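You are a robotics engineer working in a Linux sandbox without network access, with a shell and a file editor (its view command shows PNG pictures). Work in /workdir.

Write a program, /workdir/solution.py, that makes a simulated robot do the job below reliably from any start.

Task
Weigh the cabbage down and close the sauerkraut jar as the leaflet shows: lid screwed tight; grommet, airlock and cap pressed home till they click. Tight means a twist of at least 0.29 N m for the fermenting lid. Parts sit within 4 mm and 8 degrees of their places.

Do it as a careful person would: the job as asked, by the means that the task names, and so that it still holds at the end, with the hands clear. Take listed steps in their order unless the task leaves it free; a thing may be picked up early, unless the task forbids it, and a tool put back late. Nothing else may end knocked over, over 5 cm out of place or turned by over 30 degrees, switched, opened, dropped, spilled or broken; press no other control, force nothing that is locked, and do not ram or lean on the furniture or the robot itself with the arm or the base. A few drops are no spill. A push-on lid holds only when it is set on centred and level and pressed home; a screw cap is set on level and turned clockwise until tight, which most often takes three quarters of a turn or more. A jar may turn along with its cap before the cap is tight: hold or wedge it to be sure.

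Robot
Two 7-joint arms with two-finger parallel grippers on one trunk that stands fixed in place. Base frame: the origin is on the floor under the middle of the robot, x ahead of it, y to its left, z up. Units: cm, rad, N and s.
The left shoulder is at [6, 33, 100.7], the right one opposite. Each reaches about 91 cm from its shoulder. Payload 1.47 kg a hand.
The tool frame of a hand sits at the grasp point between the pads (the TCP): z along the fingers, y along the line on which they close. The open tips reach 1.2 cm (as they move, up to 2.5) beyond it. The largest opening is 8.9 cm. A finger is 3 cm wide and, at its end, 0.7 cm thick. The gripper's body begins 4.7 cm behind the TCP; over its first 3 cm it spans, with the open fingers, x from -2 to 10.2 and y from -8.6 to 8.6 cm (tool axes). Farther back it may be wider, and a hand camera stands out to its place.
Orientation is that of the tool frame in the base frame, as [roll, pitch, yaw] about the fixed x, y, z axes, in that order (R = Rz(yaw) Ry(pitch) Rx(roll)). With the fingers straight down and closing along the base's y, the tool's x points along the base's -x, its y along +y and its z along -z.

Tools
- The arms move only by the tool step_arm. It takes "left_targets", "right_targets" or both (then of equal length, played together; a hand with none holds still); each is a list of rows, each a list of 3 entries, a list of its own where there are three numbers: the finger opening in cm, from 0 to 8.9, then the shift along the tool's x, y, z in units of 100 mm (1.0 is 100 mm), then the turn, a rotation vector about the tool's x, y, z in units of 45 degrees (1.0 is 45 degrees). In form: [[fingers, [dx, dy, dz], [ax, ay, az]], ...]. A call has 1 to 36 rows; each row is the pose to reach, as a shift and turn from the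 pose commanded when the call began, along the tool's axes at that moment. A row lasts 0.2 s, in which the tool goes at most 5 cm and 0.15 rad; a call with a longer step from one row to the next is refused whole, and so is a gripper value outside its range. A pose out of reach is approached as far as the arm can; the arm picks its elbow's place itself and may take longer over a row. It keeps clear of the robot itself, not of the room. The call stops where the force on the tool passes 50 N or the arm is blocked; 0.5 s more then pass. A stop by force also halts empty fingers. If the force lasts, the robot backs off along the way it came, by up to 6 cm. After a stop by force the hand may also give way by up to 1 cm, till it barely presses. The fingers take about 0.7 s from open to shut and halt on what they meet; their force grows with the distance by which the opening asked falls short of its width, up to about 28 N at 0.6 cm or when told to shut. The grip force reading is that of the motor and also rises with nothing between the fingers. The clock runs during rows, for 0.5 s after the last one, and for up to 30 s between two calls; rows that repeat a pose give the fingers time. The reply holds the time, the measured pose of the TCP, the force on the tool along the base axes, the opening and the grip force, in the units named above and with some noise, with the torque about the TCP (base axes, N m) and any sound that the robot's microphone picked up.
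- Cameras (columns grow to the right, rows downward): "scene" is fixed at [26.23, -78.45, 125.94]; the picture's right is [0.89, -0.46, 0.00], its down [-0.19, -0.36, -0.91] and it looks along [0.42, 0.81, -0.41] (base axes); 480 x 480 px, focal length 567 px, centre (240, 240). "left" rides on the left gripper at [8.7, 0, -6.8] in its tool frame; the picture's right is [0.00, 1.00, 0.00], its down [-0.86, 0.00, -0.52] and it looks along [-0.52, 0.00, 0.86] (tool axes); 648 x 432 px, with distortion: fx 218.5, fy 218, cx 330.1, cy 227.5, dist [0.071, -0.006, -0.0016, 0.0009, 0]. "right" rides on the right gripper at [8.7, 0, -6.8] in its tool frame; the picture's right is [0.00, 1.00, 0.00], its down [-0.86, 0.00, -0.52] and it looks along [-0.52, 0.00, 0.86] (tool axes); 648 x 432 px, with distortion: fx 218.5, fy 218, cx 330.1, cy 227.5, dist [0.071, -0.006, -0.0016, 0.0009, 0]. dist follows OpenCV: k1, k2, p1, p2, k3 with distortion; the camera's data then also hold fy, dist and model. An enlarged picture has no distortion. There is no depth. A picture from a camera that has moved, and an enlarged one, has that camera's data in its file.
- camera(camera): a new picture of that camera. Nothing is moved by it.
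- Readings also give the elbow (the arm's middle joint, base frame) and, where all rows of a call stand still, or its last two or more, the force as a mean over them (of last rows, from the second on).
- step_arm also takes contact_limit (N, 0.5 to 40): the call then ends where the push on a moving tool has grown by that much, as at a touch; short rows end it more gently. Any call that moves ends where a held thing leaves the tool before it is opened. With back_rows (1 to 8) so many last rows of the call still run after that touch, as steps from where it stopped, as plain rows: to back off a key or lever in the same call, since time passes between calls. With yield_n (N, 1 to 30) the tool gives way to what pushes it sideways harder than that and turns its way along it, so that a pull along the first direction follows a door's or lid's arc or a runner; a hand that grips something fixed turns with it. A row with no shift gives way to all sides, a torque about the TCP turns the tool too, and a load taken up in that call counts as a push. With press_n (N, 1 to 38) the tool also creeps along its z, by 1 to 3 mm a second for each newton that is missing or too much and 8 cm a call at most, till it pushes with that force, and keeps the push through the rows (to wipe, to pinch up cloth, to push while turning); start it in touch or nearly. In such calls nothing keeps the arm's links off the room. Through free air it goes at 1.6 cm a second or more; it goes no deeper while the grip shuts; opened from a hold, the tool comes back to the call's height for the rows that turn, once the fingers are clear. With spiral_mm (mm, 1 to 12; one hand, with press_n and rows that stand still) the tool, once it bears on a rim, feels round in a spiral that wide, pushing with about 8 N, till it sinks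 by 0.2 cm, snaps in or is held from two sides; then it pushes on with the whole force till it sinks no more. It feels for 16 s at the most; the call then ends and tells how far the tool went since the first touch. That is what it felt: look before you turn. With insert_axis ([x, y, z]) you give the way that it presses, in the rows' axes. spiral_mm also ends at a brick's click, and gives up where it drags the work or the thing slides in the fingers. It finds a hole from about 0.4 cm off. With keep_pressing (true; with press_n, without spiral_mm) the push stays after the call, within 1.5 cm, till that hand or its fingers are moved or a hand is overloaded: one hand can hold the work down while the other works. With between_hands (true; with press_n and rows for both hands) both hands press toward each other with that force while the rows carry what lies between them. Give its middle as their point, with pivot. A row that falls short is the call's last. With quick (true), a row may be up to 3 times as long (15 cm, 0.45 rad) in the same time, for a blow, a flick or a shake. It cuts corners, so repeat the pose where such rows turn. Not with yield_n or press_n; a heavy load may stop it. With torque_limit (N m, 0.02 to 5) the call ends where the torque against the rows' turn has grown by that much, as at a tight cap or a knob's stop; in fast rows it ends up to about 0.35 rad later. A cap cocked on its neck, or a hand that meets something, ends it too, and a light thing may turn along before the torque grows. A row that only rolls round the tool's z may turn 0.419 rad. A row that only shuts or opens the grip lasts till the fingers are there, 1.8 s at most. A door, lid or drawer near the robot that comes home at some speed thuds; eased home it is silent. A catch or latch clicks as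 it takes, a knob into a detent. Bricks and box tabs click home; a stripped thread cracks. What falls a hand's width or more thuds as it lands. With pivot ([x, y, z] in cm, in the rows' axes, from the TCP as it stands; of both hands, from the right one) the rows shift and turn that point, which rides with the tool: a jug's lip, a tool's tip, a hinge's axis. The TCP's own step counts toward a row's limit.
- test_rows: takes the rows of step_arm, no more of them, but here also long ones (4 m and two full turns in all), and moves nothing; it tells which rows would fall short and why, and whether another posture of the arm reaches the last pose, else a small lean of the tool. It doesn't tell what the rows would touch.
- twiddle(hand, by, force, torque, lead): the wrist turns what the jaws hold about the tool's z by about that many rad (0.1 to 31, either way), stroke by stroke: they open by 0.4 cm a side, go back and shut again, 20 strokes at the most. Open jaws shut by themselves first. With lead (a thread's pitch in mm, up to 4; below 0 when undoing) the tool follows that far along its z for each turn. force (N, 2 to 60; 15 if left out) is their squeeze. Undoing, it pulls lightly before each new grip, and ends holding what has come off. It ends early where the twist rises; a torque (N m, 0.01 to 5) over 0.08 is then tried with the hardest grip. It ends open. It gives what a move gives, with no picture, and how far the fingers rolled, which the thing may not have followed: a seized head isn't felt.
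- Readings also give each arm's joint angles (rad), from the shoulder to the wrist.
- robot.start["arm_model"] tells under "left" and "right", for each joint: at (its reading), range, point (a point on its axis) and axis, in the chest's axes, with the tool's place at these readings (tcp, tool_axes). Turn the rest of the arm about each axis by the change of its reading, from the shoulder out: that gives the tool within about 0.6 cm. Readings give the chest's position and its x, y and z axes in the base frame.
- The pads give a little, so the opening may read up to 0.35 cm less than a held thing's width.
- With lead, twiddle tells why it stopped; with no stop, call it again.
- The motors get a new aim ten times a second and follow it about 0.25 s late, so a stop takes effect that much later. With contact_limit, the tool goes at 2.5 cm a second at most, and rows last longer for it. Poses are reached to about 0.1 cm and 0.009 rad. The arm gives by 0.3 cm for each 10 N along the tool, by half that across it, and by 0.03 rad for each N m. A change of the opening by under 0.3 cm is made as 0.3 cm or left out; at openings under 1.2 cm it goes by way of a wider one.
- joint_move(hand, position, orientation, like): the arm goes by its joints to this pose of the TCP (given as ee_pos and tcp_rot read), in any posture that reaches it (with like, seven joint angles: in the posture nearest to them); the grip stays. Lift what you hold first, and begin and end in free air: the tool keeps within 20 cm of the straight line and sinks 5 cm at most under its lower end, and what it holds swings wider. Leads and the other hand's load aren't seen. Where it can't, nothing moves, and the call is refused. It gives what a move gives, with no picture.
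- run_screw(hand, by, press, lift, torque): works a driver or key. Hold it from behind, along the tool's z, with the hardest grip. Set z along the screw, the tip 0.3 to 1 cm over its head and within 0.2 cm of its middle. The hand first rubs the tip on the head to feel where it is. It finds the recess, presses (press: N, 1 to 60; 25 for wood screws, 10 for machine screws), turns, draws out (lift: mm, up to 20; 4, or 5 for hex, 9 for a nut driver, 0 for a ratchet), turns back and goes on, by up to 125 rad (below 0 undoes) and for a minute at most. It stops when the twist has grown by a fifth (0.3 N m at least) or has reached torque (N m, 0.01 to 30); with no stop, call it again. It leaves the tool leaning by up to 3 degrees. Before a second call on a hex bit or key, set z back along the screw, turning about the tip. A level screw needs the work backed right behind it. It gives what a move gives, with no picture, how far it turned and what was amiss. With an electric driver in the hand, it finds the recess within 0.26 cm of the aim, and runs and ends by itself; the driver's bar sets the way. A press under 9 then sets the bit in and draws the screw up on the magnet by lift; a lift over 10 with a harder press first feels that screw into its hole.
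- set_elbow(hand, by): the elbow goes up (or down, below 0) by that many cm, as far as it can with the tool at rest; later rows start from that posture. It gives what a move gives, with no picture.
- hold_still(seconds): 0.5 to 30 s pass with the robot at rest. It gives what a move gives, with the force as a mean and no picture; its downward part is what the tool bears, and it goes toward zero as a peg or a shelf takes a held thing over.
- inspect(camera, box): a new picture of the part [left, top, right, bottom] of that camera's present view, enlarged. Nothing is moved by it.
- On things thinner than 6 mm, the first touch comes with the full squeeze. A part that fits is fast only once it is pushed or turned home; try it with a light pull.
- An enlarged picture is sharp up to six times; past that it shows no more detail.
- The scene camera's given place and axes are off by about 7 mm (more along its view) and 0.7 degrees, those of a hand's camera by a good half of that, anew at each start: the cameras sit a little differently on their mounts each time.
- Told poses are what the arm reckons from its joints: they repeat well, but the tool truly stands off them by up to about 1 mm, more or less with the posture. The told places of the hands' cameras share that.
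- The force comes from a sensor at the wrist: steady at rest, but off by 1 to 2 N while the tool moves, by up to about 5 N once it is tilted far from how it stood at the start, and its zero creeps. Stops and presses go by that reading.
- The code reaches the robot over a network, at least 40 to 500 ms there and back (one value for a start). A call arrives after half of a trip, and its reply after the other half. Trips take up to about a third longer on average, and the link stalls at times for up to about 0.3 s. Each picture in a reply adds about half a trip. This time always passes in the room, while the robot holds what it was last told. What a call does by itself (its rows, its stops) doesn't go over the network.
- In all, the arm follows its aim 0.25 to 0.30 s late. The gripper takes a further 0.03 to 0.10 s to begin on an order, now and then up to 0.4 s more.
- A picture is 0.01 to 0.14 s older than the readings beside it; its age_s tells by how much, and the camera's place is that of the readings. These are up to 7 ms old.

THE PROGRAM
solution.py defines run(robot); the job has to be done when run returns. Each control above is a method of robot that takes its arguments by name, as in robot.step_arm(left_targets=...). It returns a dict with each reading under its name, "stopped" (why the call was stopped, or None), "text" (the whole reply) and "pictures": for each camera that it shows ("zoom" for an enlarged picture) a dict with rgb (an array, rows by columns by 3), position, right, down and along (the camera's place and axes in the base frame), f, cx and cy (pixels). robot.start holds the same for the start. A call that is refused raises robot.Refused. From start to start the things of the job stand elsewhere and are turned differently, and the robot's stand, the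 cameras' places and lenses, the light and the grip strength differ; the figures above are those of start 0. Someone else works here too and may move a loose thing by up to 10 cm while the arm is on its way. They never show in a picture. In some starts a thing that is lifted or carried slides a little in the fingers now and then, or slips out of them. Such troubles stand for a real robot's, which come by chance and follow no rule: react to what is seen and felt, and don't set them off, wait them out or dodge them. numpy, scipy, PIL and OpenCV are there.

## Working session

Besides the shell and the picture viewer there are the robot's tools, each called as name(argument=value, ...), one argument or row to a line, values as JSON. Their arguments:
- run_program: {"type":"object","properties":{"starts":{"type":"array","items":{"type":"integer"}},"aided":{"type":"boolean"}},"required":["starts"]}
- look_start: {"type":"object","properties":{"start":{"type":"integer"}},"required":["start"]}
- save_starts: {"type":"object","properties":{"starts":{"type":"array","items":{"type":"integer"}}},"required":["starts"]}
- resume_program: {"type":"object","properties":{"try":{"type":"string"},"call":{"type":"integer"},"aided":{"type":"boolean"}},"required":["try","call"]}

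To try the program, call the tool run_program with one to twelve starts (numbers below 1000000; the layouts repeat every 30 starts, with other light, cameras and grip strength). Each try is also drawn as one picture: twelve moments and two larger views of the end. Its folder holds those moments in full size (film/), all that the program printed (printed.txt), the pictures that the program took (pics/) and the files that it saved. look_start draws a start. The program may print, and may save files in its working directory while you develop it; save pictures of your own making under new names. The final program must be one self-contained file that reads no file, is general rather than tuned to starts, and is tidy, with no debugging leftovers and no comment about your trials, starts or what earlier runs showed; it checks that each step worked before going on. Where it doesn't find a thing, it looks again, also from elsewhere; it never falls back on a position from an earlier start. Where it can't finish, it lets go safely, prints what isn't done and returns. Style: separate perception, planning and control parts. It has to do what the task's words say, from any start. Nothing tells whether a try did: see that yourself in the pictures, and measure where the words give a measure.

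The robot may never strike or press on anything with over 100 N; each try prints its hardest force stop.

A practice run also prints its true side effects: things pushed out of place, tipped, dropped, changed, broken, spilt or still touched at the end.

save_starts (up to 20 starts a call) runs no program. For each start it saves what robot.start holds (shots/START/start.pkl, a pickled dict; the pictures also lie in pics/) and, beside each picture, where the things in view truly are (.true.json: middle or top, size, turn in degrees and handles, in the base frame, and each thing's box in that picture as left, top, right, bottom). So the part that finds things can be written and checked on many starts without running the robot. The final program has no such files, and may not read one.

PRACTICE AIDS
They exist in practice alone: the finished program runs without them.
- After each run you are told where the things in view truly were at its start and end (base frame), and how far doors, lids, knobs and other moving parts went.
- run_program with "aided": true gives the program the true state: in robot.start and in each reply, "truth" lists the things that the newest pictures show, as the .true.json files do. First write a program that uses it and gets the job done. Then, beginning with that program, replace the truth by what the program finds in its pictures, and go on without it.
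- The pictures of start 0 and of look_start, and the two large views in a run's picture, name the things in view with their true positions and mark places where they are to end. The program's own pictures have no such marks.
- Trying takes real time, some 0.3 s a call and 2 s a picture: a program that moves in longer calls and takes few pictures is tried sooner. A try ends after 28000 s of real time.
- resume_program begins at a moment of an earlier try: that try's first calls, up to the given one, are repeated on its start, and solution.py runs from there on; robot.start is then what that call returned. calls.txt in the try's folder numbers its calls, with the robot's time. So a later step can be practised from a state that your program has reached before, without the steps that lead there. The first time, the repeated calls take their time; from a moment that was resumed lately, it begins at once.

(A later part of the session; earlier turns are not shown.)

```bash
cd /workdir && cat src/c_percep.py
```

```text
# ======================================================================================
# Perception
# ======================================================================================

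def ball_round(thing, pose):
    """Middle and radius of a ball that holds the thing with room to spare."""
    return pose.carry(UP * thing.height / 2), np.hypot(thing.radius, thing.height / 2) + 0.9


def camera_pose(picture):
    return Pose(np.array(picture["position"], float),
                np.array([picture["right"], picture["down"], picture["along"]], float).T)


class View:
    """A picture with its camera's pose and lens."""

    def __init__(self, picture, camera, hides=None):
        self.camera = camera
        self.hides = hides or (lambda points: np.zeros(points.shape[:-1], bool))
        self.focal = np.array([picture["f"], picture.get("fy", picture["f"])])
        self.centre = np.array([picture["cx"], picture["cy"]])
        self.distortion = picture.get("dist")
        self.rgb = np.asarray(picture["rgb"], np.float32) + 12
        self.logs = np.log(cv2.GaussianBlur(self.rgb, (0, 0), 0.8))
        self.neutral = None

    def project(self, points):
        local = (np.asarray(points) - self.camera.place) @ self.camera.axes
        flat = np.clip(local[..., :2] / np.maximum(local[..., 2:], 0.1), -2, 2)
        if self.distortion is not None:
            k1, k2, p1, p2, k3 = self.distortion
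            x, y = flat[..., 0], flat[..., 1]
            r2 = x * x + y * y
            gain = 1 + r2 * (k1 + r2 * (k2 + r2 * k3))
            flat = np.stack([x * gain + 2 * p1 * x * y + p2 * (r2 + 2 * x * x),
                             y * gain + p1 * (r2 + 2 * y * y) + 2 * p2 * x * y], -1)
        return flat * self.focal + self.centre

    def shows(self, pixels):
        return np.all((pixels > 2) & (pixels < np.array(self.rgb.shape[1::-1]) - 3), axis=-1)

    @staticmethod
    def sample(image, pixels):
        """The image at pixels of shape (rows, columns, 2)."""
        maps = np.asarray(pixels - 0.5, np.float32)
        return np.concatenate([cv2.remap(image, maps[k:k + 30000], None, cv2.INTER_LINEAR,
                                         borderMode=cv2.BORDER_REPLICATE) for k in range(0, len(maps), 30000)])

    def tint_map(self, tint):
        return self.logs @ tint.astype(np.float32)

    def sees(self, points):
        return self.shows(self.project(points)) & ~self.hides(points)

    def balance(self, points):
        """Take the commonest colour at these points as the board's."""
        points = points[self.sees(points)]
        if len(points) > 20:
            logs = self.sample(self.logs, self.project(points[::len(points) // 400 + 1])[:, None])[:, 0]
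            colours = np.hstack([0.25 * logs[:, 1:2], logs[:, ::2] - logs[:, 1:2]])
            alike = np.linalg.norm(colours - colours[:, None], axis=-1) < 0.06
            self.neutral = np.median(logs[alike[np.argmax(alike.sum(1))]], axis=0)

    def likeness(self, colour, points):
        """How well the picture has that colour (up to 1) at points of shape (rows, columns, 3)."""
        if self.neutral is None:
            return np.ones(points.shape[:-1])
        red, green, blue = np.moveaxis(self.sample(self.logs, self.project(points)) - self.neutral, -1, 0)
        spread = 0.11 + 0.35 * np.hypot(*colour[1:])
        hue = (red - green - colour[1]) ** 2 + (blue - green - colour[2]) ** 2
        return np.exp(-0.5 * (hue / spread ** 2 + ((green - colour[0]) / 0.45) ** 2))


def silhouette(wall, places, axes, eye):
    """Where a wall meets what lies behind it: its foot on the side facing the eye, else its top."""
    normals = wall.normals @ axes.T
    points = places[:, None] + wall.points @ axes.T
    facing = np.sum((eye - points) * normals, -1) > 0
    return points + np.where(facing, wall.low, wall.high)[..., None] * axes[:, 2], normals


def outline_scores(view, thing, places, axes, gap):
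    """For each place, how much of the thing's outline shows the right step in tint (up to 1)."""
    total, count = 0.0, 0
    for wall in thing.walls:
        skip = max(1, len(wall.points) // 24)
        sparse = Wall(wall.points[::skip], wall.normals[::skip], wall.low, wall.high, wall.tint)
        points, normals = silhouette(sparse, places, axes, view.camera.place)
        tints = view.tint_map(wall.tint)
        inner, outer = view.project(points - gap * normals), view.project(points + gap * normals)
        steps = np.clip(view.sample(tints, inner) - view.sample(tints, outer), -0.5, 1) * view.shows(outer)
        total = total + steps.sum(1) * skip
        count += len(wall.points)
    return total / count


def grid(centre, half_sizes, steps):
    spans = [c + np.arange(-int(h / s), int(h / s) + 1) * s
             for c, h, s in zip(centre, half_sizes, np.broadcast_to(steps, 3))]
    return np.stack(np.meshgrid(*spans, indexing="ij"), -1).reshape(-1, 3)


def search(view, thing, places, attitudes, gap, keep=1, spacing=None):
    """The best matches among the places and attitudes, well apart, as (score, pose)."""
    found = []
    for axes in attitudes:
        alike = view.likeness(thing.colour, places[:, None] + thing.spots @ axes.T).mean(1)
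        likely = places[alike > 0.45]
        if len(likely):
            scores = outline_scores(view, thing, likely, axes, gap) * np.minimum(1, alike[alike > 0.45] / 0.8)
            found += [(scores[k], Pose(likely[k], axes)) for k in np.argsort(-scores)[:40 * keep]]
    best = []
    for score, pose in sorted(found, key=lambda match: -match[0]):
        if len(best) < keep and all(apart(pose.place, other.place) > (spacing or thing.radius) for _, other in best):
            best.append((score, pose))
    return best


def find_edges(view, wall, pose, reach):
    """Edges near a wall's outline: (outline points, their pull per cm moved, offsets in cm, found)."""
    points, normals = silhouette(wall, pose.place[None], pose.axes, view.camera.place)
    points = points[0]
    pixels = view.project(points)
    slopes = np.stack([view.project(points + 0.01 * axis) - pixels for axis in np.eye(3)], -1) / 0.01
    tangents = np.einsum("nij,nj->ni", slopes, np.cross(pose.axes[:, 2], normals))
    across = np.stack([tangents[:, 1], -tangents[:, 0]], 1) / np.linalg.norm(tangents, axis=1, keepdims=True)
    across *= np.sign(np.einsum("ni,nij,nj->n", across, slopes, normals))[:, None]
    pulls = np.einsum("ni,nij->nj", across, slopes)
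    scale = np.linalg.norm(pulls, axis=1)
    usable = view.shows(pixels) & ~view.hides(points)

    span = max(2.0, reach * np.median(scale))
    offsets = np.arange(-int(span) - 6, int(span) + 7.0)
    profiles = view.sample(view.rgb, pixels[:, None] + offsets[:, None] * across[:, None])
    steps = -4 * gaussian_filter1d(profiles, 1.3, axis=1, order=1) / gaussian_filter1d(profiles, 5, axis=1)
    steps = steps @ wall.tint
    peaks = (steps >= np.roll(steps, 1, 1)) & (steps > np.roll(steps, -1, 1)) & (np.abs(offsets) <= span)
    at = np.argmax(np.where(peaks, steps, 0) * np.exp(-0.5 * (offsets / span) ** 2), 1).clip(1, len(offsets) - 2)
    before, peak, after = (steps[np.arange(len(at)), at + k] for k in (-1, 0, 1))
    fine = offsets[at] + 0.5 * (before - after) / np.minimum(before - 2 * peak + after, -1e-6)
    found = (peak > 0.2) & (np.abs(fine) <= span + 1)
    return points[usable], (pulls / scale[:, None])[usable], (fine / scale)[usable], found[usable]


def slack(z, tilt=0.0, spin=0.5, side=2.0, heading=0.0):
    """How far a fit may move from its guess: in height, tilting along the heading, in yaw, across the heading."""
    frame = np.kron(np.eye(2), turn(UP * heading))
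    return frame @ np.diag((np.array([2.0, side, z, 0.0, tilt, spin]) + 1e-5) ** -2.0) @ frame.T


def refine(view, thing, guess, prior, reach=0.4):
    """Fit the thing's outline to the picture's edges. Gives the pose and the share of outline seen."""
    pixel = np.linalg.norm(guess.place - view.camera.place) / view.focal[0]
    noise = max(0.015, 0.7 * pixel)
    prior = prior + np.diag([0, 0, 0, 0, 0, 1e10 * thing.round])
    middle = np.array([0, 0, thing.height / 2])
    change, pose, support = np.zeros(6), guess, 0.0
    for window in np.maximum(reach * np.array([1, 1, 0.5, 0.5, 0.25, 0.25]), 4 * noise):
        points, pulls, offsets, found = (np.concatenate(column) for column in zip(
            *(find_edges(view, wall, pose, window) for wall in thing.walls)))
        if found.sum() < 10:
            return guess, 0.0
        jacobian = np.hstack([pulls, np.cross(points - pose.carry(middle), pulls)])[found]
        step = np.zeros(6)
        for tolerance in np.geomspace(window, max(2 * noise, window / 5), 6):
            weights = 1 / (1 + ((offsets[found] - jacobian @ step) / tolerance) ** 2) ** 2 / (4 * noise) ** 2
            step = np.linalg.solve(jacobian.T * weights @ jacobian + prior,
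                                   jacobian.T @ (weights * offsets[found]) - prior @ change)
        change += step
        pose = guess.turned(change[3:], guess.carry(middle)).shifted(change[:3])
        support = np.sum(np.abs(offsets[found] - jacobian @ step) < 2.5 * noise) / len(found)
    return pose, support


def locate(view, thing, guess, doubt, loose_z=0.15, spin=0.5):
    """The thing's pose within `doubt` cm of the guess, and the share of its outline seen."""
    step = max(0.1, doubt / 10)
    yaws = [0.0] if thing.round or not spin else np.arange(-20, 21, 4) * DEG
    matches = search(view, thing, grid(guess.place, (doubt, doubt, 0), step),
                     [turn(UP * yaw) @ guess.axes for yaw in yaws], 1.5 * step, keep=3, spacing=2.2 * step)
    fits = [refine(view, thing, start, slack(loose_z, spin=spin), 2.5 * step) for _, start in matches]
    return max(fits + [(guess, 0.0)], key=lambda fit: fit[1])


def locate_held(view, thing, guess, heading):
    """The same for a thing between the fingers, which can slide along their faces but not across."""
    shape = IN_HAND.get(thing, thing)
    kept = refine(view, shape, guess, slack(0.05, 0.0, 0.0, 0.05, heading), 0.2)
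    slid = [refine(view, shape, guess.shifted(-UP * drop), slack(0.2, 0.03, 0.1, 0.05, heading), 0.5) for drop in (0, 0.4)]
    return max([kept] + slid, key=lambda fit: fit[1] + 0.15 * (fit is kept))


def discover(view, thing, places, taken=()):
    """The thing's pose if it stands upright at one of the places and not on a taken one."""
    yaws = [0.0] if thing.round else np.arange(0, 360, 15) * DEG
    places = places[view.shows(view.project(places))]
    if not len(places):
        return None
    best, best_score = None, 0.5
    for score, guess in search(view, thing, places, [turn(UP * yaw) for yaw in yaws], 0.45, keep=4):
        pose, support = refine(view, thing, guess, slack(0.3), reach=0.6)
        if score * support > best_score and all(apart(pose.place, other) > 1.5 for other in taken):
            best, best_score = pose, score * support
    return best


def label_bearing(view, jar):
    """The way that the jar's label faces, if the view shows it."""
    angles = np.arange(0, 360) * DEG
    across = LABEL_HALF_WIDTH + np.array([-1.6, -0.6, -0.2, 0.2, 0.6])
    local = np.array([(LABEL_DISTANCE, side * y, z) for y in across for side in (1, -1) for z in LABEL_HEIGHTS])
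    points = np.stack([upright(jar, angle).carry(local) for angle in angles])
    pale = -view.sample(view.tint_map(PURPLE - BRIGHT / 2), view.project(points)).reshape(len(angles), len(across), -1)
    scores = np.clip(pale[:, :3].mean(1) - pale[:, 3:].mean(1), -1, 2).mean(1)
    sight = view.camera.place - points.mean(1)
    facing = np.einsum("ni,ni->n", np.stack([direction(a) for a in angles]), sight) > 0.25 * np.linalg.norm(sight, axis=1)
    scores *= facing & view.sees(points).all(1)
    return angles[np.argmax(scores)] if scores.max() > 0.45 else None


def area_within(points):
    """Points, 1 cm apart, that fill the level outline round the given ones."""
    outline = cv2.convexHull(points[:, :2].astype(np.float32))
    filling = grid((points.min(0) + points.max(0)) / 2, np.ptp(points, axis=0) * [0.5, 0.5, 0], 1.0)
    return filling[[cv2.pointPolygonTest(outline, (float(x), float(y)), False) >= 0 for x, y, _ in filling]]


def board_area(view, near):
    """Points, 1 cm apart, of the board on which the thing at `near` stands."""
    view.balance(np.concatenate([arc(radius, 60)[0] + near for radius in (5.2, 5.8, 6.5)]))
    points = grid(near, (60, 60, 0), 1.0).reshape(121, 121, 3)
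    board = points[apart(points, near) < 5]
    for _ in range(2):
        plain = (view.likeness((0, 0, 0), points) > 0.55) & view.sees(points)
        _, patches = cv2.connectedComponents(cv2.morphologyEx(plain.astype(np.uint8), cv2.MORPH_OPEN, np.ones((3, 3))))
        touching = patches[(apart(points, near) < 9) & (patches > 0)]
        if len(touching):
            board = area_within(np.concatenate([board, points[patches == np.bincount(touching).argmax()]]))
            view.balance(board)
    return board


def solve_mount(sightings, height, doubt):
    """The camera's true pose in its told frame, from (told camera pose, seen place) of one fixed point.

    That point's height is known within `doubt`. Also gives its place and the worst miss."""
    local = [camera.inverse().carry(place) for camera, place in sightings]

    def misses(guess):
        mount = Pose(guess[:3], turn(guess[3:6]))
        places = [(camera @ mount).carry(point) - guess[6:] for (camera, _), point in zip(sightings, local)]
        return np.concatenate([np.ravel(places) / 0.05, guess[:3] / 0.6, guess[3:6] / 0.008,
                               (guess[8:] - height) / doubt])

    best = least_squares(misses, np.concatenate([np.zeros(6), sightings[0][1]])).x
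    return Pose(best[:3], turn(best[3:6])), best[6:], 0.05 * np.abs(misses(best)[:-7]).max()


class Eye:
    """The camera on one hand."""

    def __init__(self, link, arm):
        self.link, self.arm = link, arm
        self.lens = link.start["pictures"][arm.side]
        self.told = arm.pose.inverse() @ camera_pose(self.lens)
        self.error = Pose(np.zeros(3))

    def tool_for(self, target, distance, heading, lean=LEAN):
        """The tool's pose that has the camera look straight at the target."""
        axes = tool_axes(heading, lean)
        mount = self.told @ self.error
        return Pose(target - axes @ mount.carry([0, 0, distance]), axes)

    def wide(self):
        return self._view(self.link.call("camera", camera=self.arm.side)["pictures"][self.arm.side])

    def close_up(self, *balls):
        """An enlarged view that holds the balls, each given as (middle, radius)."""
        whole = View(self.lens, self.arm.pose @ self.told @ self.error)
        corners = np.concatenate([middle + radius * np.concatenate([whole.camera.axes.T[:2], -whole.camera.axes.T[:2]])
                                  for middle, radius in balls])
        pixels = whole.project(corners)
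        size = np.array(whole.rgb.shape[1::-1], float)
        half = size / 2 * np.clip(np.max(np.ptp(pixels, axis=0) / size), 1 / 6, 1)
        middle = np.clip((pixels.min(0) + pixels.max(0)) / 2, half, size - half)
        box = [int(round(v)) for v in (*(middle - half), *(middle + half))]
        return self._view(self.link.call("inspect", camera=self.arm.side, box=box)["pictures"]["zoom"])

    def _view(self, picture):
        camera = Pose(self.arm.pose.carry(self.told.place), camera_pose(picture).axes) @ self.error
        to_tool = self.arm.pose.inverse()
        boxes = np.sort(finger_boxes(self.arm.width), axis=1) + [[-0.08], [0.08]]
        origin = to_tool.carry(camera.place)

        def hides(points):
            rays = (to_tool.carry(points) - origin)[..., None, None, :] + 1e-9
            crossings = np.sort((boxes - origin) / rays, axis=-2)
            enter, leave = crossings[..., 0, :].max(-1), crossings[..., 1, :].min(-1)
            return np.any((enter < leave) & (enter < 1) & (leave > 0), axis=-1)

        return View(picture, camera, hides)
```

```bash
cd /workdir && cat src/d_plan.py src/e_control.py
```

```text
# ======================================================================================
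# Planning
# ======================================================================================

class Reach:
    """How far an arm gets, from the lengths of its links."""

    def __init__(self, start, side):
        model = start["arm_model"][side]
        chest = Pose(np.array(start["chest position"], float), np.array(start["chest axes"], float).T)
        shoulder, elbow, wrist = np.array(model["point"], float)[[0, 3, 4]]
        behind = np.array(model["tool_axes"]) @ (wrist - model["tcp"])
        self.shoulder = chest.carry(shoulder)
        self.length = np.linalg.norm(elbow - shoulder) + np.linalg.norm(wrist - elbow)
        self.wrist_aside, self.wrist_along = np.hypot(*behind[:2]), behind[2]

    def spare(self, pose):
        """The length of arm that is left over with the tool at this pose."""
        x, y, z = pose.inverse().carry(self.shoulder)
        return self.length - np.hypot(np.hypot(x, y) - self.wrist_aside, z - self.wrist_along)

    def outward(self, place):
        return bearing(place - self.shoulder)


def tubes_of(thing, pose):
    if pose.tilt > 25 * DEG:
        middle = pose.carry(UP * thing.height / 2)
        extent = np.hypot(thing.radius, thing.height / 2)
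        return [(*middle[:2], 0, extent, middle[2] + extent)]
    return [(*pose.carry([x, y, 0])[:2], inner, outer, pose.place[2] + top) for x, y, inner, outer, top in thing.lumps]


def beside(points, tubes):
    """Level distances of the points from the tubes' walls."""
    distance = apart(points[:, None, :2], tubes[:, :2])
    return np.maximum(distance - tubes[:, 3], np.where(tubes[:, 2] > 0, tubes[:, 2] - distance, -np.inf))


def room(tool, opening, tubes):
    """The least distance between the hand and the tubes."""
    points = tool.carry(hand_points(opening))
    return np.maximum(beside(points, tubes), points[:, 2:] - tubes[:, 4]).min()


def grip_pose(grip, place, heading, lean, side):
    axes = tool_axes(heading, lean)
    corner = place + UP * grip.height - 0.1 * direction(heading) + side * grip.aside * axes[:, 1]
    return Pose(corner - axes @ [-1.5 * min(1, lean / LEAN), 0, tip_length(grip.width)], axes)


HEADING_STEP = 10 * DEG
HEADINGS = np.arange(-17, 18) * HEADING_STEP
LEAST_SPARE = 0.9


def merit(reach, tool, opening, tubes, least_room):
    """How good a pose of the hand is; minus infinity where it cannot be taken."""
    spare = min(reach.spare(tool), reach.spare(tool.shifted(3 * UP)))
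    twist = abs(wrap(heading_of(tool) - reach.outward(tool.place)))
    if spare < LEAST_SPARE or twist > 130 * DEG:
        return -np.inf
    free = room(tool, opening, tubes)
    if free < least_room:
        return -np.inf
    return 2 * min(free, 0.4) + min(free, 1.5) + 0.25 * min(spare, 4) - 0.3 * twist


@dataclass
class Transfer:
    """Take a part with the tool at `grasp` and put it at `goal` with the hand at `heading`."""
    merit: float
    grasp: Pose
    opening: float
    goal: Pose
    heading: float


def put_merits(reach, grip, goal, lean, side, tubes, drop):
    """For each heading, how well a part can be let go at most `drop` over the goal."""
    return np.array([merit(reach, grip_pose(grip, goal.place + drop * UP, heading, lean, side), grip.width + 0.4, tubes, -0.02)
                     for heading in HEADINGS])


def plan_transfer(reach, thing, pose, goal, tubes, drop, shunned=()):
    """The best way to take the thing from its pose and put it at the goal, or None."""
    grip, best = thing.grip, None
    headings = HEADINGS if thing.round else wrap(HEADINGS - goal.yaw + pose.yaw)
    turning = (1.0 if thing.round else 1e6) * np.abs(HEADINGS - HEADINGS[:, None])
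    ways = [(grip.opening, 0.0), (grip.width + 0.9, 0.0), (grip.width + 0.7, 0.25)]
    for (rank, lean), side in product(enumerate(grip.leans), (1, -1) if grip.aside else (1,)):
        puts = put_merits(reach, grip, goal, lean, side, tubes, drop)
        for way, (opening, higher) in enumerate(ways if np.isfinite(puts.max()) else ()):
            grasps = [grip_pose(grip, pose.place + higher * UP, heading, lean, side) for heading in headings]
            takes = np.array([merit(reach, grasp, opening, tubes, 0.04) for grasp in grasps])
            takes -= sum(2 * np.exp(-(wrap(headings - other) / 0.4) ** 2) for other in shunned)
            totals = takes[:, None] + puts - turning - 0.8 * rank - 1.5 * way
            take, put = np.unravel_index(np.argmax(totals), totals.shape)
            if totals[take, put] > (best.merit if best else -100):
                best = Transfer(totals[take, put], grasps[take], opening, goal, HEADINGS[put])
    return best


def free_spots(board, thing, tubes):
    """Places on the board with room for the thing and the fingers, roomiest first and well apart."""
    outline = cv2.convexHull(board[:, :2].astype(np.float32))
    inside = np.array([cv2.pointPolygonTest(outline, (float(x), float(y)), True) for x, y, _ in board])
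    free = np.minimum(beside(board, tubes * [1, 1, 0, 1, 1]).min(1) - 1.0, inside) - thing.radius
    spots = []
    for k in np.argsort(-free):
        if free[k] > 0.2 and all(apart(board[k], other) > 5 for other in spots):
            spots.append(board[k])
    return spots


def plan_relay(reach, thing, pose, goal, tubes, drop, spots):
    """A transfer to a free spot from which the thing can then go to its goal, or gets nearer to that."""
    grip, best = thing.grip, None
    turns = HEADINGS - HEADINGS[:, None]

    def merits(place, lean):
        return np.array([merit(reach, grip_pose(grip, place, h, lean, 1), grip.opening, tubes, 0.2) for h in HEADINGS])

    puts = {lean: put_merits(reach, grip, goal, lean, 1, tubes, drop) for lean in grip.leans}
    picks = {lean: merits(pose.place, lean) for lean in (12 * DEG, 22 * DEG, LEAN, 45 * DEG)}
    for spot in sorted(spots, key=lambda place: apart(place, reach.shoulder))[:8]:
        onward = np.max([merits(spot, lean)[:, None] + put for lean, put in puts.items()], axis=0)
        left = np.abs(wrap(goal.yaw - pose.yaw - np.arange(36)[:, None, None] * HEADING_STEP - turns)) * (not thing.round)
        later = (onward - 6 * np.maximum(0, left - HEADING_STEP / 2)).max(axis=(1, 2))
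        for lean, first in picks.items():
            totals = first[:, None] + merits(spot, lean) - 0.02 * apart(spot, pose.place)
            totals += later[np.round(turns / HEADING_STEP).astype(int) % 36]
            take, put = np.unravel_index(np.argmax(totals), totals.shape)
            if totals[take, put] > (best.merit if best else -100):
                best = Transfer(totals[take, put], grip_pose(grip, pose.place, HEADINGS[take], lean, 1),
                                grip.opening, upright(spot, pose.yaw + turns[take, put]), HEADINGS[put])
    return best


def plan_fetch(reach, thing, pose, seat, tubes, board, shunned=()):
    """The next transfer toward the seat, by a grip that follows the part as far down as may be; or None."""
    drops = [drop for drop in (0.3, 0.6, 1.2, 2.4) if any(
        np.isfinite(put_merits(reach, thing.grip, seat, lean, 1, tubes, drop).max()) for lean in thing.grip.leans)]
    for drop in drops[:2]:
        transfer = (plan_transfer(reach, thing, pose, seat, tubes, drop, shunned)
                    or plan_relay(reach, thing, pose, seat, tubes, drop, free_spots(board, thing, tubes)))
        if transfer:
            return transfer
    return None


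def plan_strokes(reach, grip, axis):
    """The hand's lean, and the headings through which it can turn a knob on that axis."""
    for lean in (LEAN, 42 * DEG, 52 * DEG):
        headings = [heading for heading in reach.outward(axis) + np.arange(-50, 51, 5) * DEG
                    if reach.spare(grip_pose(grip, axis, heading, lean, 1)) > 1.3]
        if len(headings) > 6:
            return lean, headings
    raise Stuck("the lid is too far away to be turned")


def plan_route(start, goal, points, tubes, floor):
    """Tool poses from start to goal that keep the points of hand and load over the tubes."""
    first, last = heading_of(start), heading_of(goal)
    leaning = turn(-UP * first) @ start.axes
    change = turn_of(turn(-UP * last) @ goal.axes @ leaning.T)
    count = int(max(apart(start.place, goal.place) / 2, abs(last - first) / 0.1, np.linalg.norm(change) / 0.1)) + 2
    poses = [Pose(start.place + s * (goal.place - start.place),
                  turn(UP * (first + s * (last - first))) @ turn(s * change) @ leaning) for s in np.linspace(0, 1, count)]
    heights = np.zeros(count)
    for k, pose in enumerate(poses):
        placed = pose.carry(points)
        under = np.where(beside(placed, tubes * [1, 1, 0, 1, 1]) < 2.0, tubes[:, 4], floor).max(1)
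        heights[k] = max(min(start.place[2], goal.place[2]), pose.place[2] + np.max(under + 1.5 - placed[:, 2]))
    heights[0], heights[-1] = max(heights[0], start.place[2]), max(heights[-1], goal.place[2])
    order = np.arange(count)
    heights = np.max(heights - 2.0 * np.maximum(0, np.abs(order - order[:, None]) - 1), axis=1)
    return [Pose(np.array([*pose.place[:2], z]), pose.axes) for pose, z in zip(poses, heights)] + [goal]


# ======================================================================================
# Control
# ======================================================================================

STEADY_PUSHES, BRIEF_PUSHES = (9, 10, 15, 20), (26, 32, 38, 44)


class Link:
    """Passes calls to the robot and keeps the latest readings and the count of joints heard to click home."""

    def __init__(self, robot):
        self.robot, self.start, self.Refused = robot, robot.start, robot.Refused
        self.readings = dict(robot.start)
        self.latched = 0

    def call(self, name, **arguments):
        reply = getattr(self.robot, name)(**arguments)
        self.readings.update(reply)
        for line in reply["text"].splitlines():
            if line.startswith("heard"):
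                self.latched = max(0, self.latched + line.count("snap") + line.count("click") - line.count("pop"))
        return reply


class Arm:
    def __init__(self, link, side):
        self.link, self.side = link, side
        self.reach = Reach(link.start, side)
        self.aim = self.pose             # the pose last commanded
        self.order = WIDE_OPEN           # the opening last commanded
        self.load = None                 # the item in the fingers
        self.held = None                 # its pose in the tool frame

    def _reading(self, name):
        return np.array(self.link.readings[f"{self.side}_{name}"], float)

    @property
    def pose(self):
        return Pose(self._reading("ee_pos"), Rotation.from_euler("xyz", self._reading("tcp_rot")).as_matrix())

    @property
    def width(self):
        return float(np.clip(self._reading("grip_width"), 0, WIDE_OPEN))

    @property
    def force(self):
        """The mean force over the last call's still rows."""
        return self._reading("mean force")

    @property
    def twist(self):
        return self._reading("wrist_torque")[2]

    @property
    def wound_up(self):
        """Whether forearm or upper arm have rolled so far that the arm's reach suffers."""
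        return np.abs(self._reading("joint angles")[[2, 4]]).max() > 1.35

    def pinches(self, grip):
        return (self._reading("gripper_force") > 2.0
                and max(self.order + 0.06, grip.width - 0.55) < self.width < grip.width + 0.45)

    def play(self, poses, **options):
        """Run through the poses, one a row. Tells whether the robot stopped the call."""
        back = self.aim.inverse()
        rows = [[float(self.order), (back.carry(pose.place) / 10).tolist(),
                 (turn_of(back.axes @ pose.axes) / (45 * DEG)).tolist()] for pose in poses]
        reply = self.link.call("step_arm", **{f"{self.side}_targets": rows}, **options)
        self.aim = poses[-1]
        if reply["stopped"] or "commanded pose is now" in reply["text"] or "press_n" in options:
            self.aim = self.pose
        if self.load and ("left the tool" in reply["text"] or not self.pinches(self.load.thing.grip)):
            raise Setback(f"the {self.load.thing.name} slipped out of the fingers")
        return bool(reply["stopped"])

    def move(self, *waypoints, step=3.0, swing=0.12, rest=0, **options):
        """Go through the waypoints in rows no longer than step and swing. Tells whether it was stopped."""
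        poses, last = [], self.aim
        for pose in waypoints:
            shift, change = pose.place - last.place, turn_of(pose.axes @ last.axes.T)
            count = int(max(np.linalg.norm(shift) / step, np.linalg.norm(change) / swing)) + 1
            poses += [Pose(last.place + s * shift, turn(s * change) @ last.axes) for s in np.arange(1, count + 1) / count]
            last = pose
        poses += [last] * rest
        return any(self.play(batch, **options) for batch in np.array_split(poses, (len(poses) + 23) // 24))

    def shift(self, by, **options):
        return self.move(self.aim.shifted(by), **options)

    def set_fingers(self, opening):
        self.order = opening
        self.move(self.aim, rest=2)

    def let_go(self, opening):
        self.load = self.held = None
        self.set_fingers(opening)

    def steer(self, point, goal, tolerance=0.03):
        """Correct the pose until a point of the tool frame reads at the goal.

        Each correction ends moving down, so that the joints' friction is as in the descent to come."""
        for _ in range(4):
            miss = goal - self.pose.carry(point)
            if apart(miss, 0) < tolerance and abs(miss[2]) < 0.15:
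                return
            aim = self.aim.shifted(np.clip(miss, -0.6, 0.6))
            self.move(aim.shifted(0.7 * UP), aim.shifted(0.6 * UP), aim, step=0.3, rest=1)

    def lower(self, depth, step=0.15, limit=3.0):
        """Go straight down until something is touched. Gives the depth that is left."""
        goal = self.pose.place[2] - depth
        for _ in range(3):
            free = self._reading("wrist_force")[2]
            if not self.shift(-UP * (self.pose.place[2] - goal), step=step, contact_limit=limit):
                break
            touched = self.pose.place[2]
            if touched - goal < 0.15:
                break
            self.shift(-0.2 * UP, rest=2)
            if touched - self.pose.place[2] < 0.1 or self.force[2] - free > 2.5:
                self.move(self.pose, step=1)
                break
        return self.pose.place[2] - goal

    def ease_in(self, force):
        """Push down lightly, giving way sideways, so that a chamfer can guide the part."""
        down = (self.aim.axes.T @ -UP).tolist()
        for push in (force, 1):
            self.play([self.aim] * 8, press_n=push, insert_axis=down, yield_n=1.2)

    def bearing_down(self, pose, depth):
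        """The arm gives like a spring; this aim has it push straight down at the pose, neither aside nor askew."""
        outward = direction(self.reach.outward(pose.place))
        return Pose(pose.place - depth * (UP + 0.16 * outward), turn(0.0125 * depth * np.cross(UP, outward)) @ pose.axes)

    def press_home(self):
        """Push straight down, harder and harder, until there is a click; then ease off to a light push."""
        self.move(self.aim, rest=2)
        touching, latched, unloaded = self.aim, self.link.latched, self.force
        outward = direction(self.reach.outward(touching.place))
        sideways = np.cross(UP, outward)
        depth, drift, stiffness = 0.0, np.zeros(3), 18.0

        def aim_at(depth):
            return self.bearing_down(touching, depth).shifted(depth * drift)

        for force in STEADY_PUSHES + BRIEF_PUSHES:
            push = self.force - unloaded
            deeper = depth + max(0.0, force - push[2]) / stiffness
            if force in STEADY_PUSHES:
                depth = deeper
            stopped = self.move(*[aim_at(deeper)] * (1 if deeper == depth else 4), aim_at(depth), step=1, rest=2)
            if stopped or self.link.latched > latched:
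                break
            push = self.force - unloaded
            stiffness = np.clip(push[2] / max(0.1, self.pose.place[2] - self.aim.place[2]), 7, 40)
            drift += (0.03 * (push @ outward) * outward + 0.06 * (push @ sideways) * sideways) / max(1.0, depth)
        lag = self.pose.place[2] - self.aim.place[2]
        if lag > 0.6:
            self.move(self.bearing_down(self.aim, 0.6 - lag).shifted((0.6 - lag) * drift), step=0.6, rest=1)

    def wind(self, axis, angle, sink, **options):
        """Turn the tool about an upright line, sinking as it goes. Tells whether it was stopped."""
        shares = np.linspace(0, 1, int(abs(angle) / 0.06) + 2)[1:]
        return self.move(*(self.aim.turned(UP * angle * s, axis).shifted(-UP * sink * s) for s in shares), **options)

    def resting_twist(self, count):
        twists = []
        for _ in range(count):
            self.move(self.aim, rest=1)
            twists.append(self.twist)
        return np.mean(twists)

    def wring(self, axis, idle, enough):
        """Turn clockwise in small steps while that meets resistance. Gives the highest twist read twice running."""
        twists, best = [], 0.0
        for _ in range(14):
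            self.wind(axis, -1.2 * DEG, 0.0, rest=2)
            twists.append(self.twist - idle)
            best = max(best, min(twists[-2:]) if len(twists) > 1 else 0.0)
            if len(twists) > 1 and best < enough <= twists[-1]:
                self.move(self.aim, rest=2)
                best = max(best, min(twists[-1], self.twist - idle))
            if best >= enough or (len(twists) > 4 and (best < 0.08 or max(twists[-3:]) < best - 0.05)):
                break
        return best

    def take_posture(self, pose):
        """Go to the pose with the elbow up and the wrist unflipped."""
        like = [float(self.reach.outward(pose.place)), 0.2, 0, 1.7, 0, 0.6, 0]
        for _ in range(2):
            try:
                self.link.call("joint_move", hand=self.side, position=pose.place.tolist(), like=like,
                               orientation=Rotation.from_matrix(pose.axes).as_euler("xyz").tolist())
                self.aim = self.pose
                return
            except self.link.Refused:
                self.move(Pose((self.aim.place + pose.place) / 2, self.aim.axes))
        self.move(pose)

    def park(self):
        """Draw the hand back beside its shoulder."""
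        shoulder = self.reach.shoulder
        height = max(self.aim.place[2], shoulder[2] + 6)
        outside = np.array([shoulder[0] + 32, shoulder[1] + 13 * np.sign(shoulder[1]), height])
        nearer = self.aim.place + 0.15 * (outside - self.aim.place)
        self.move(Pose(np.array([*nearer[:2], height]), self.aim.axes), Pose(outside, self.aim.axes), step=4)
```

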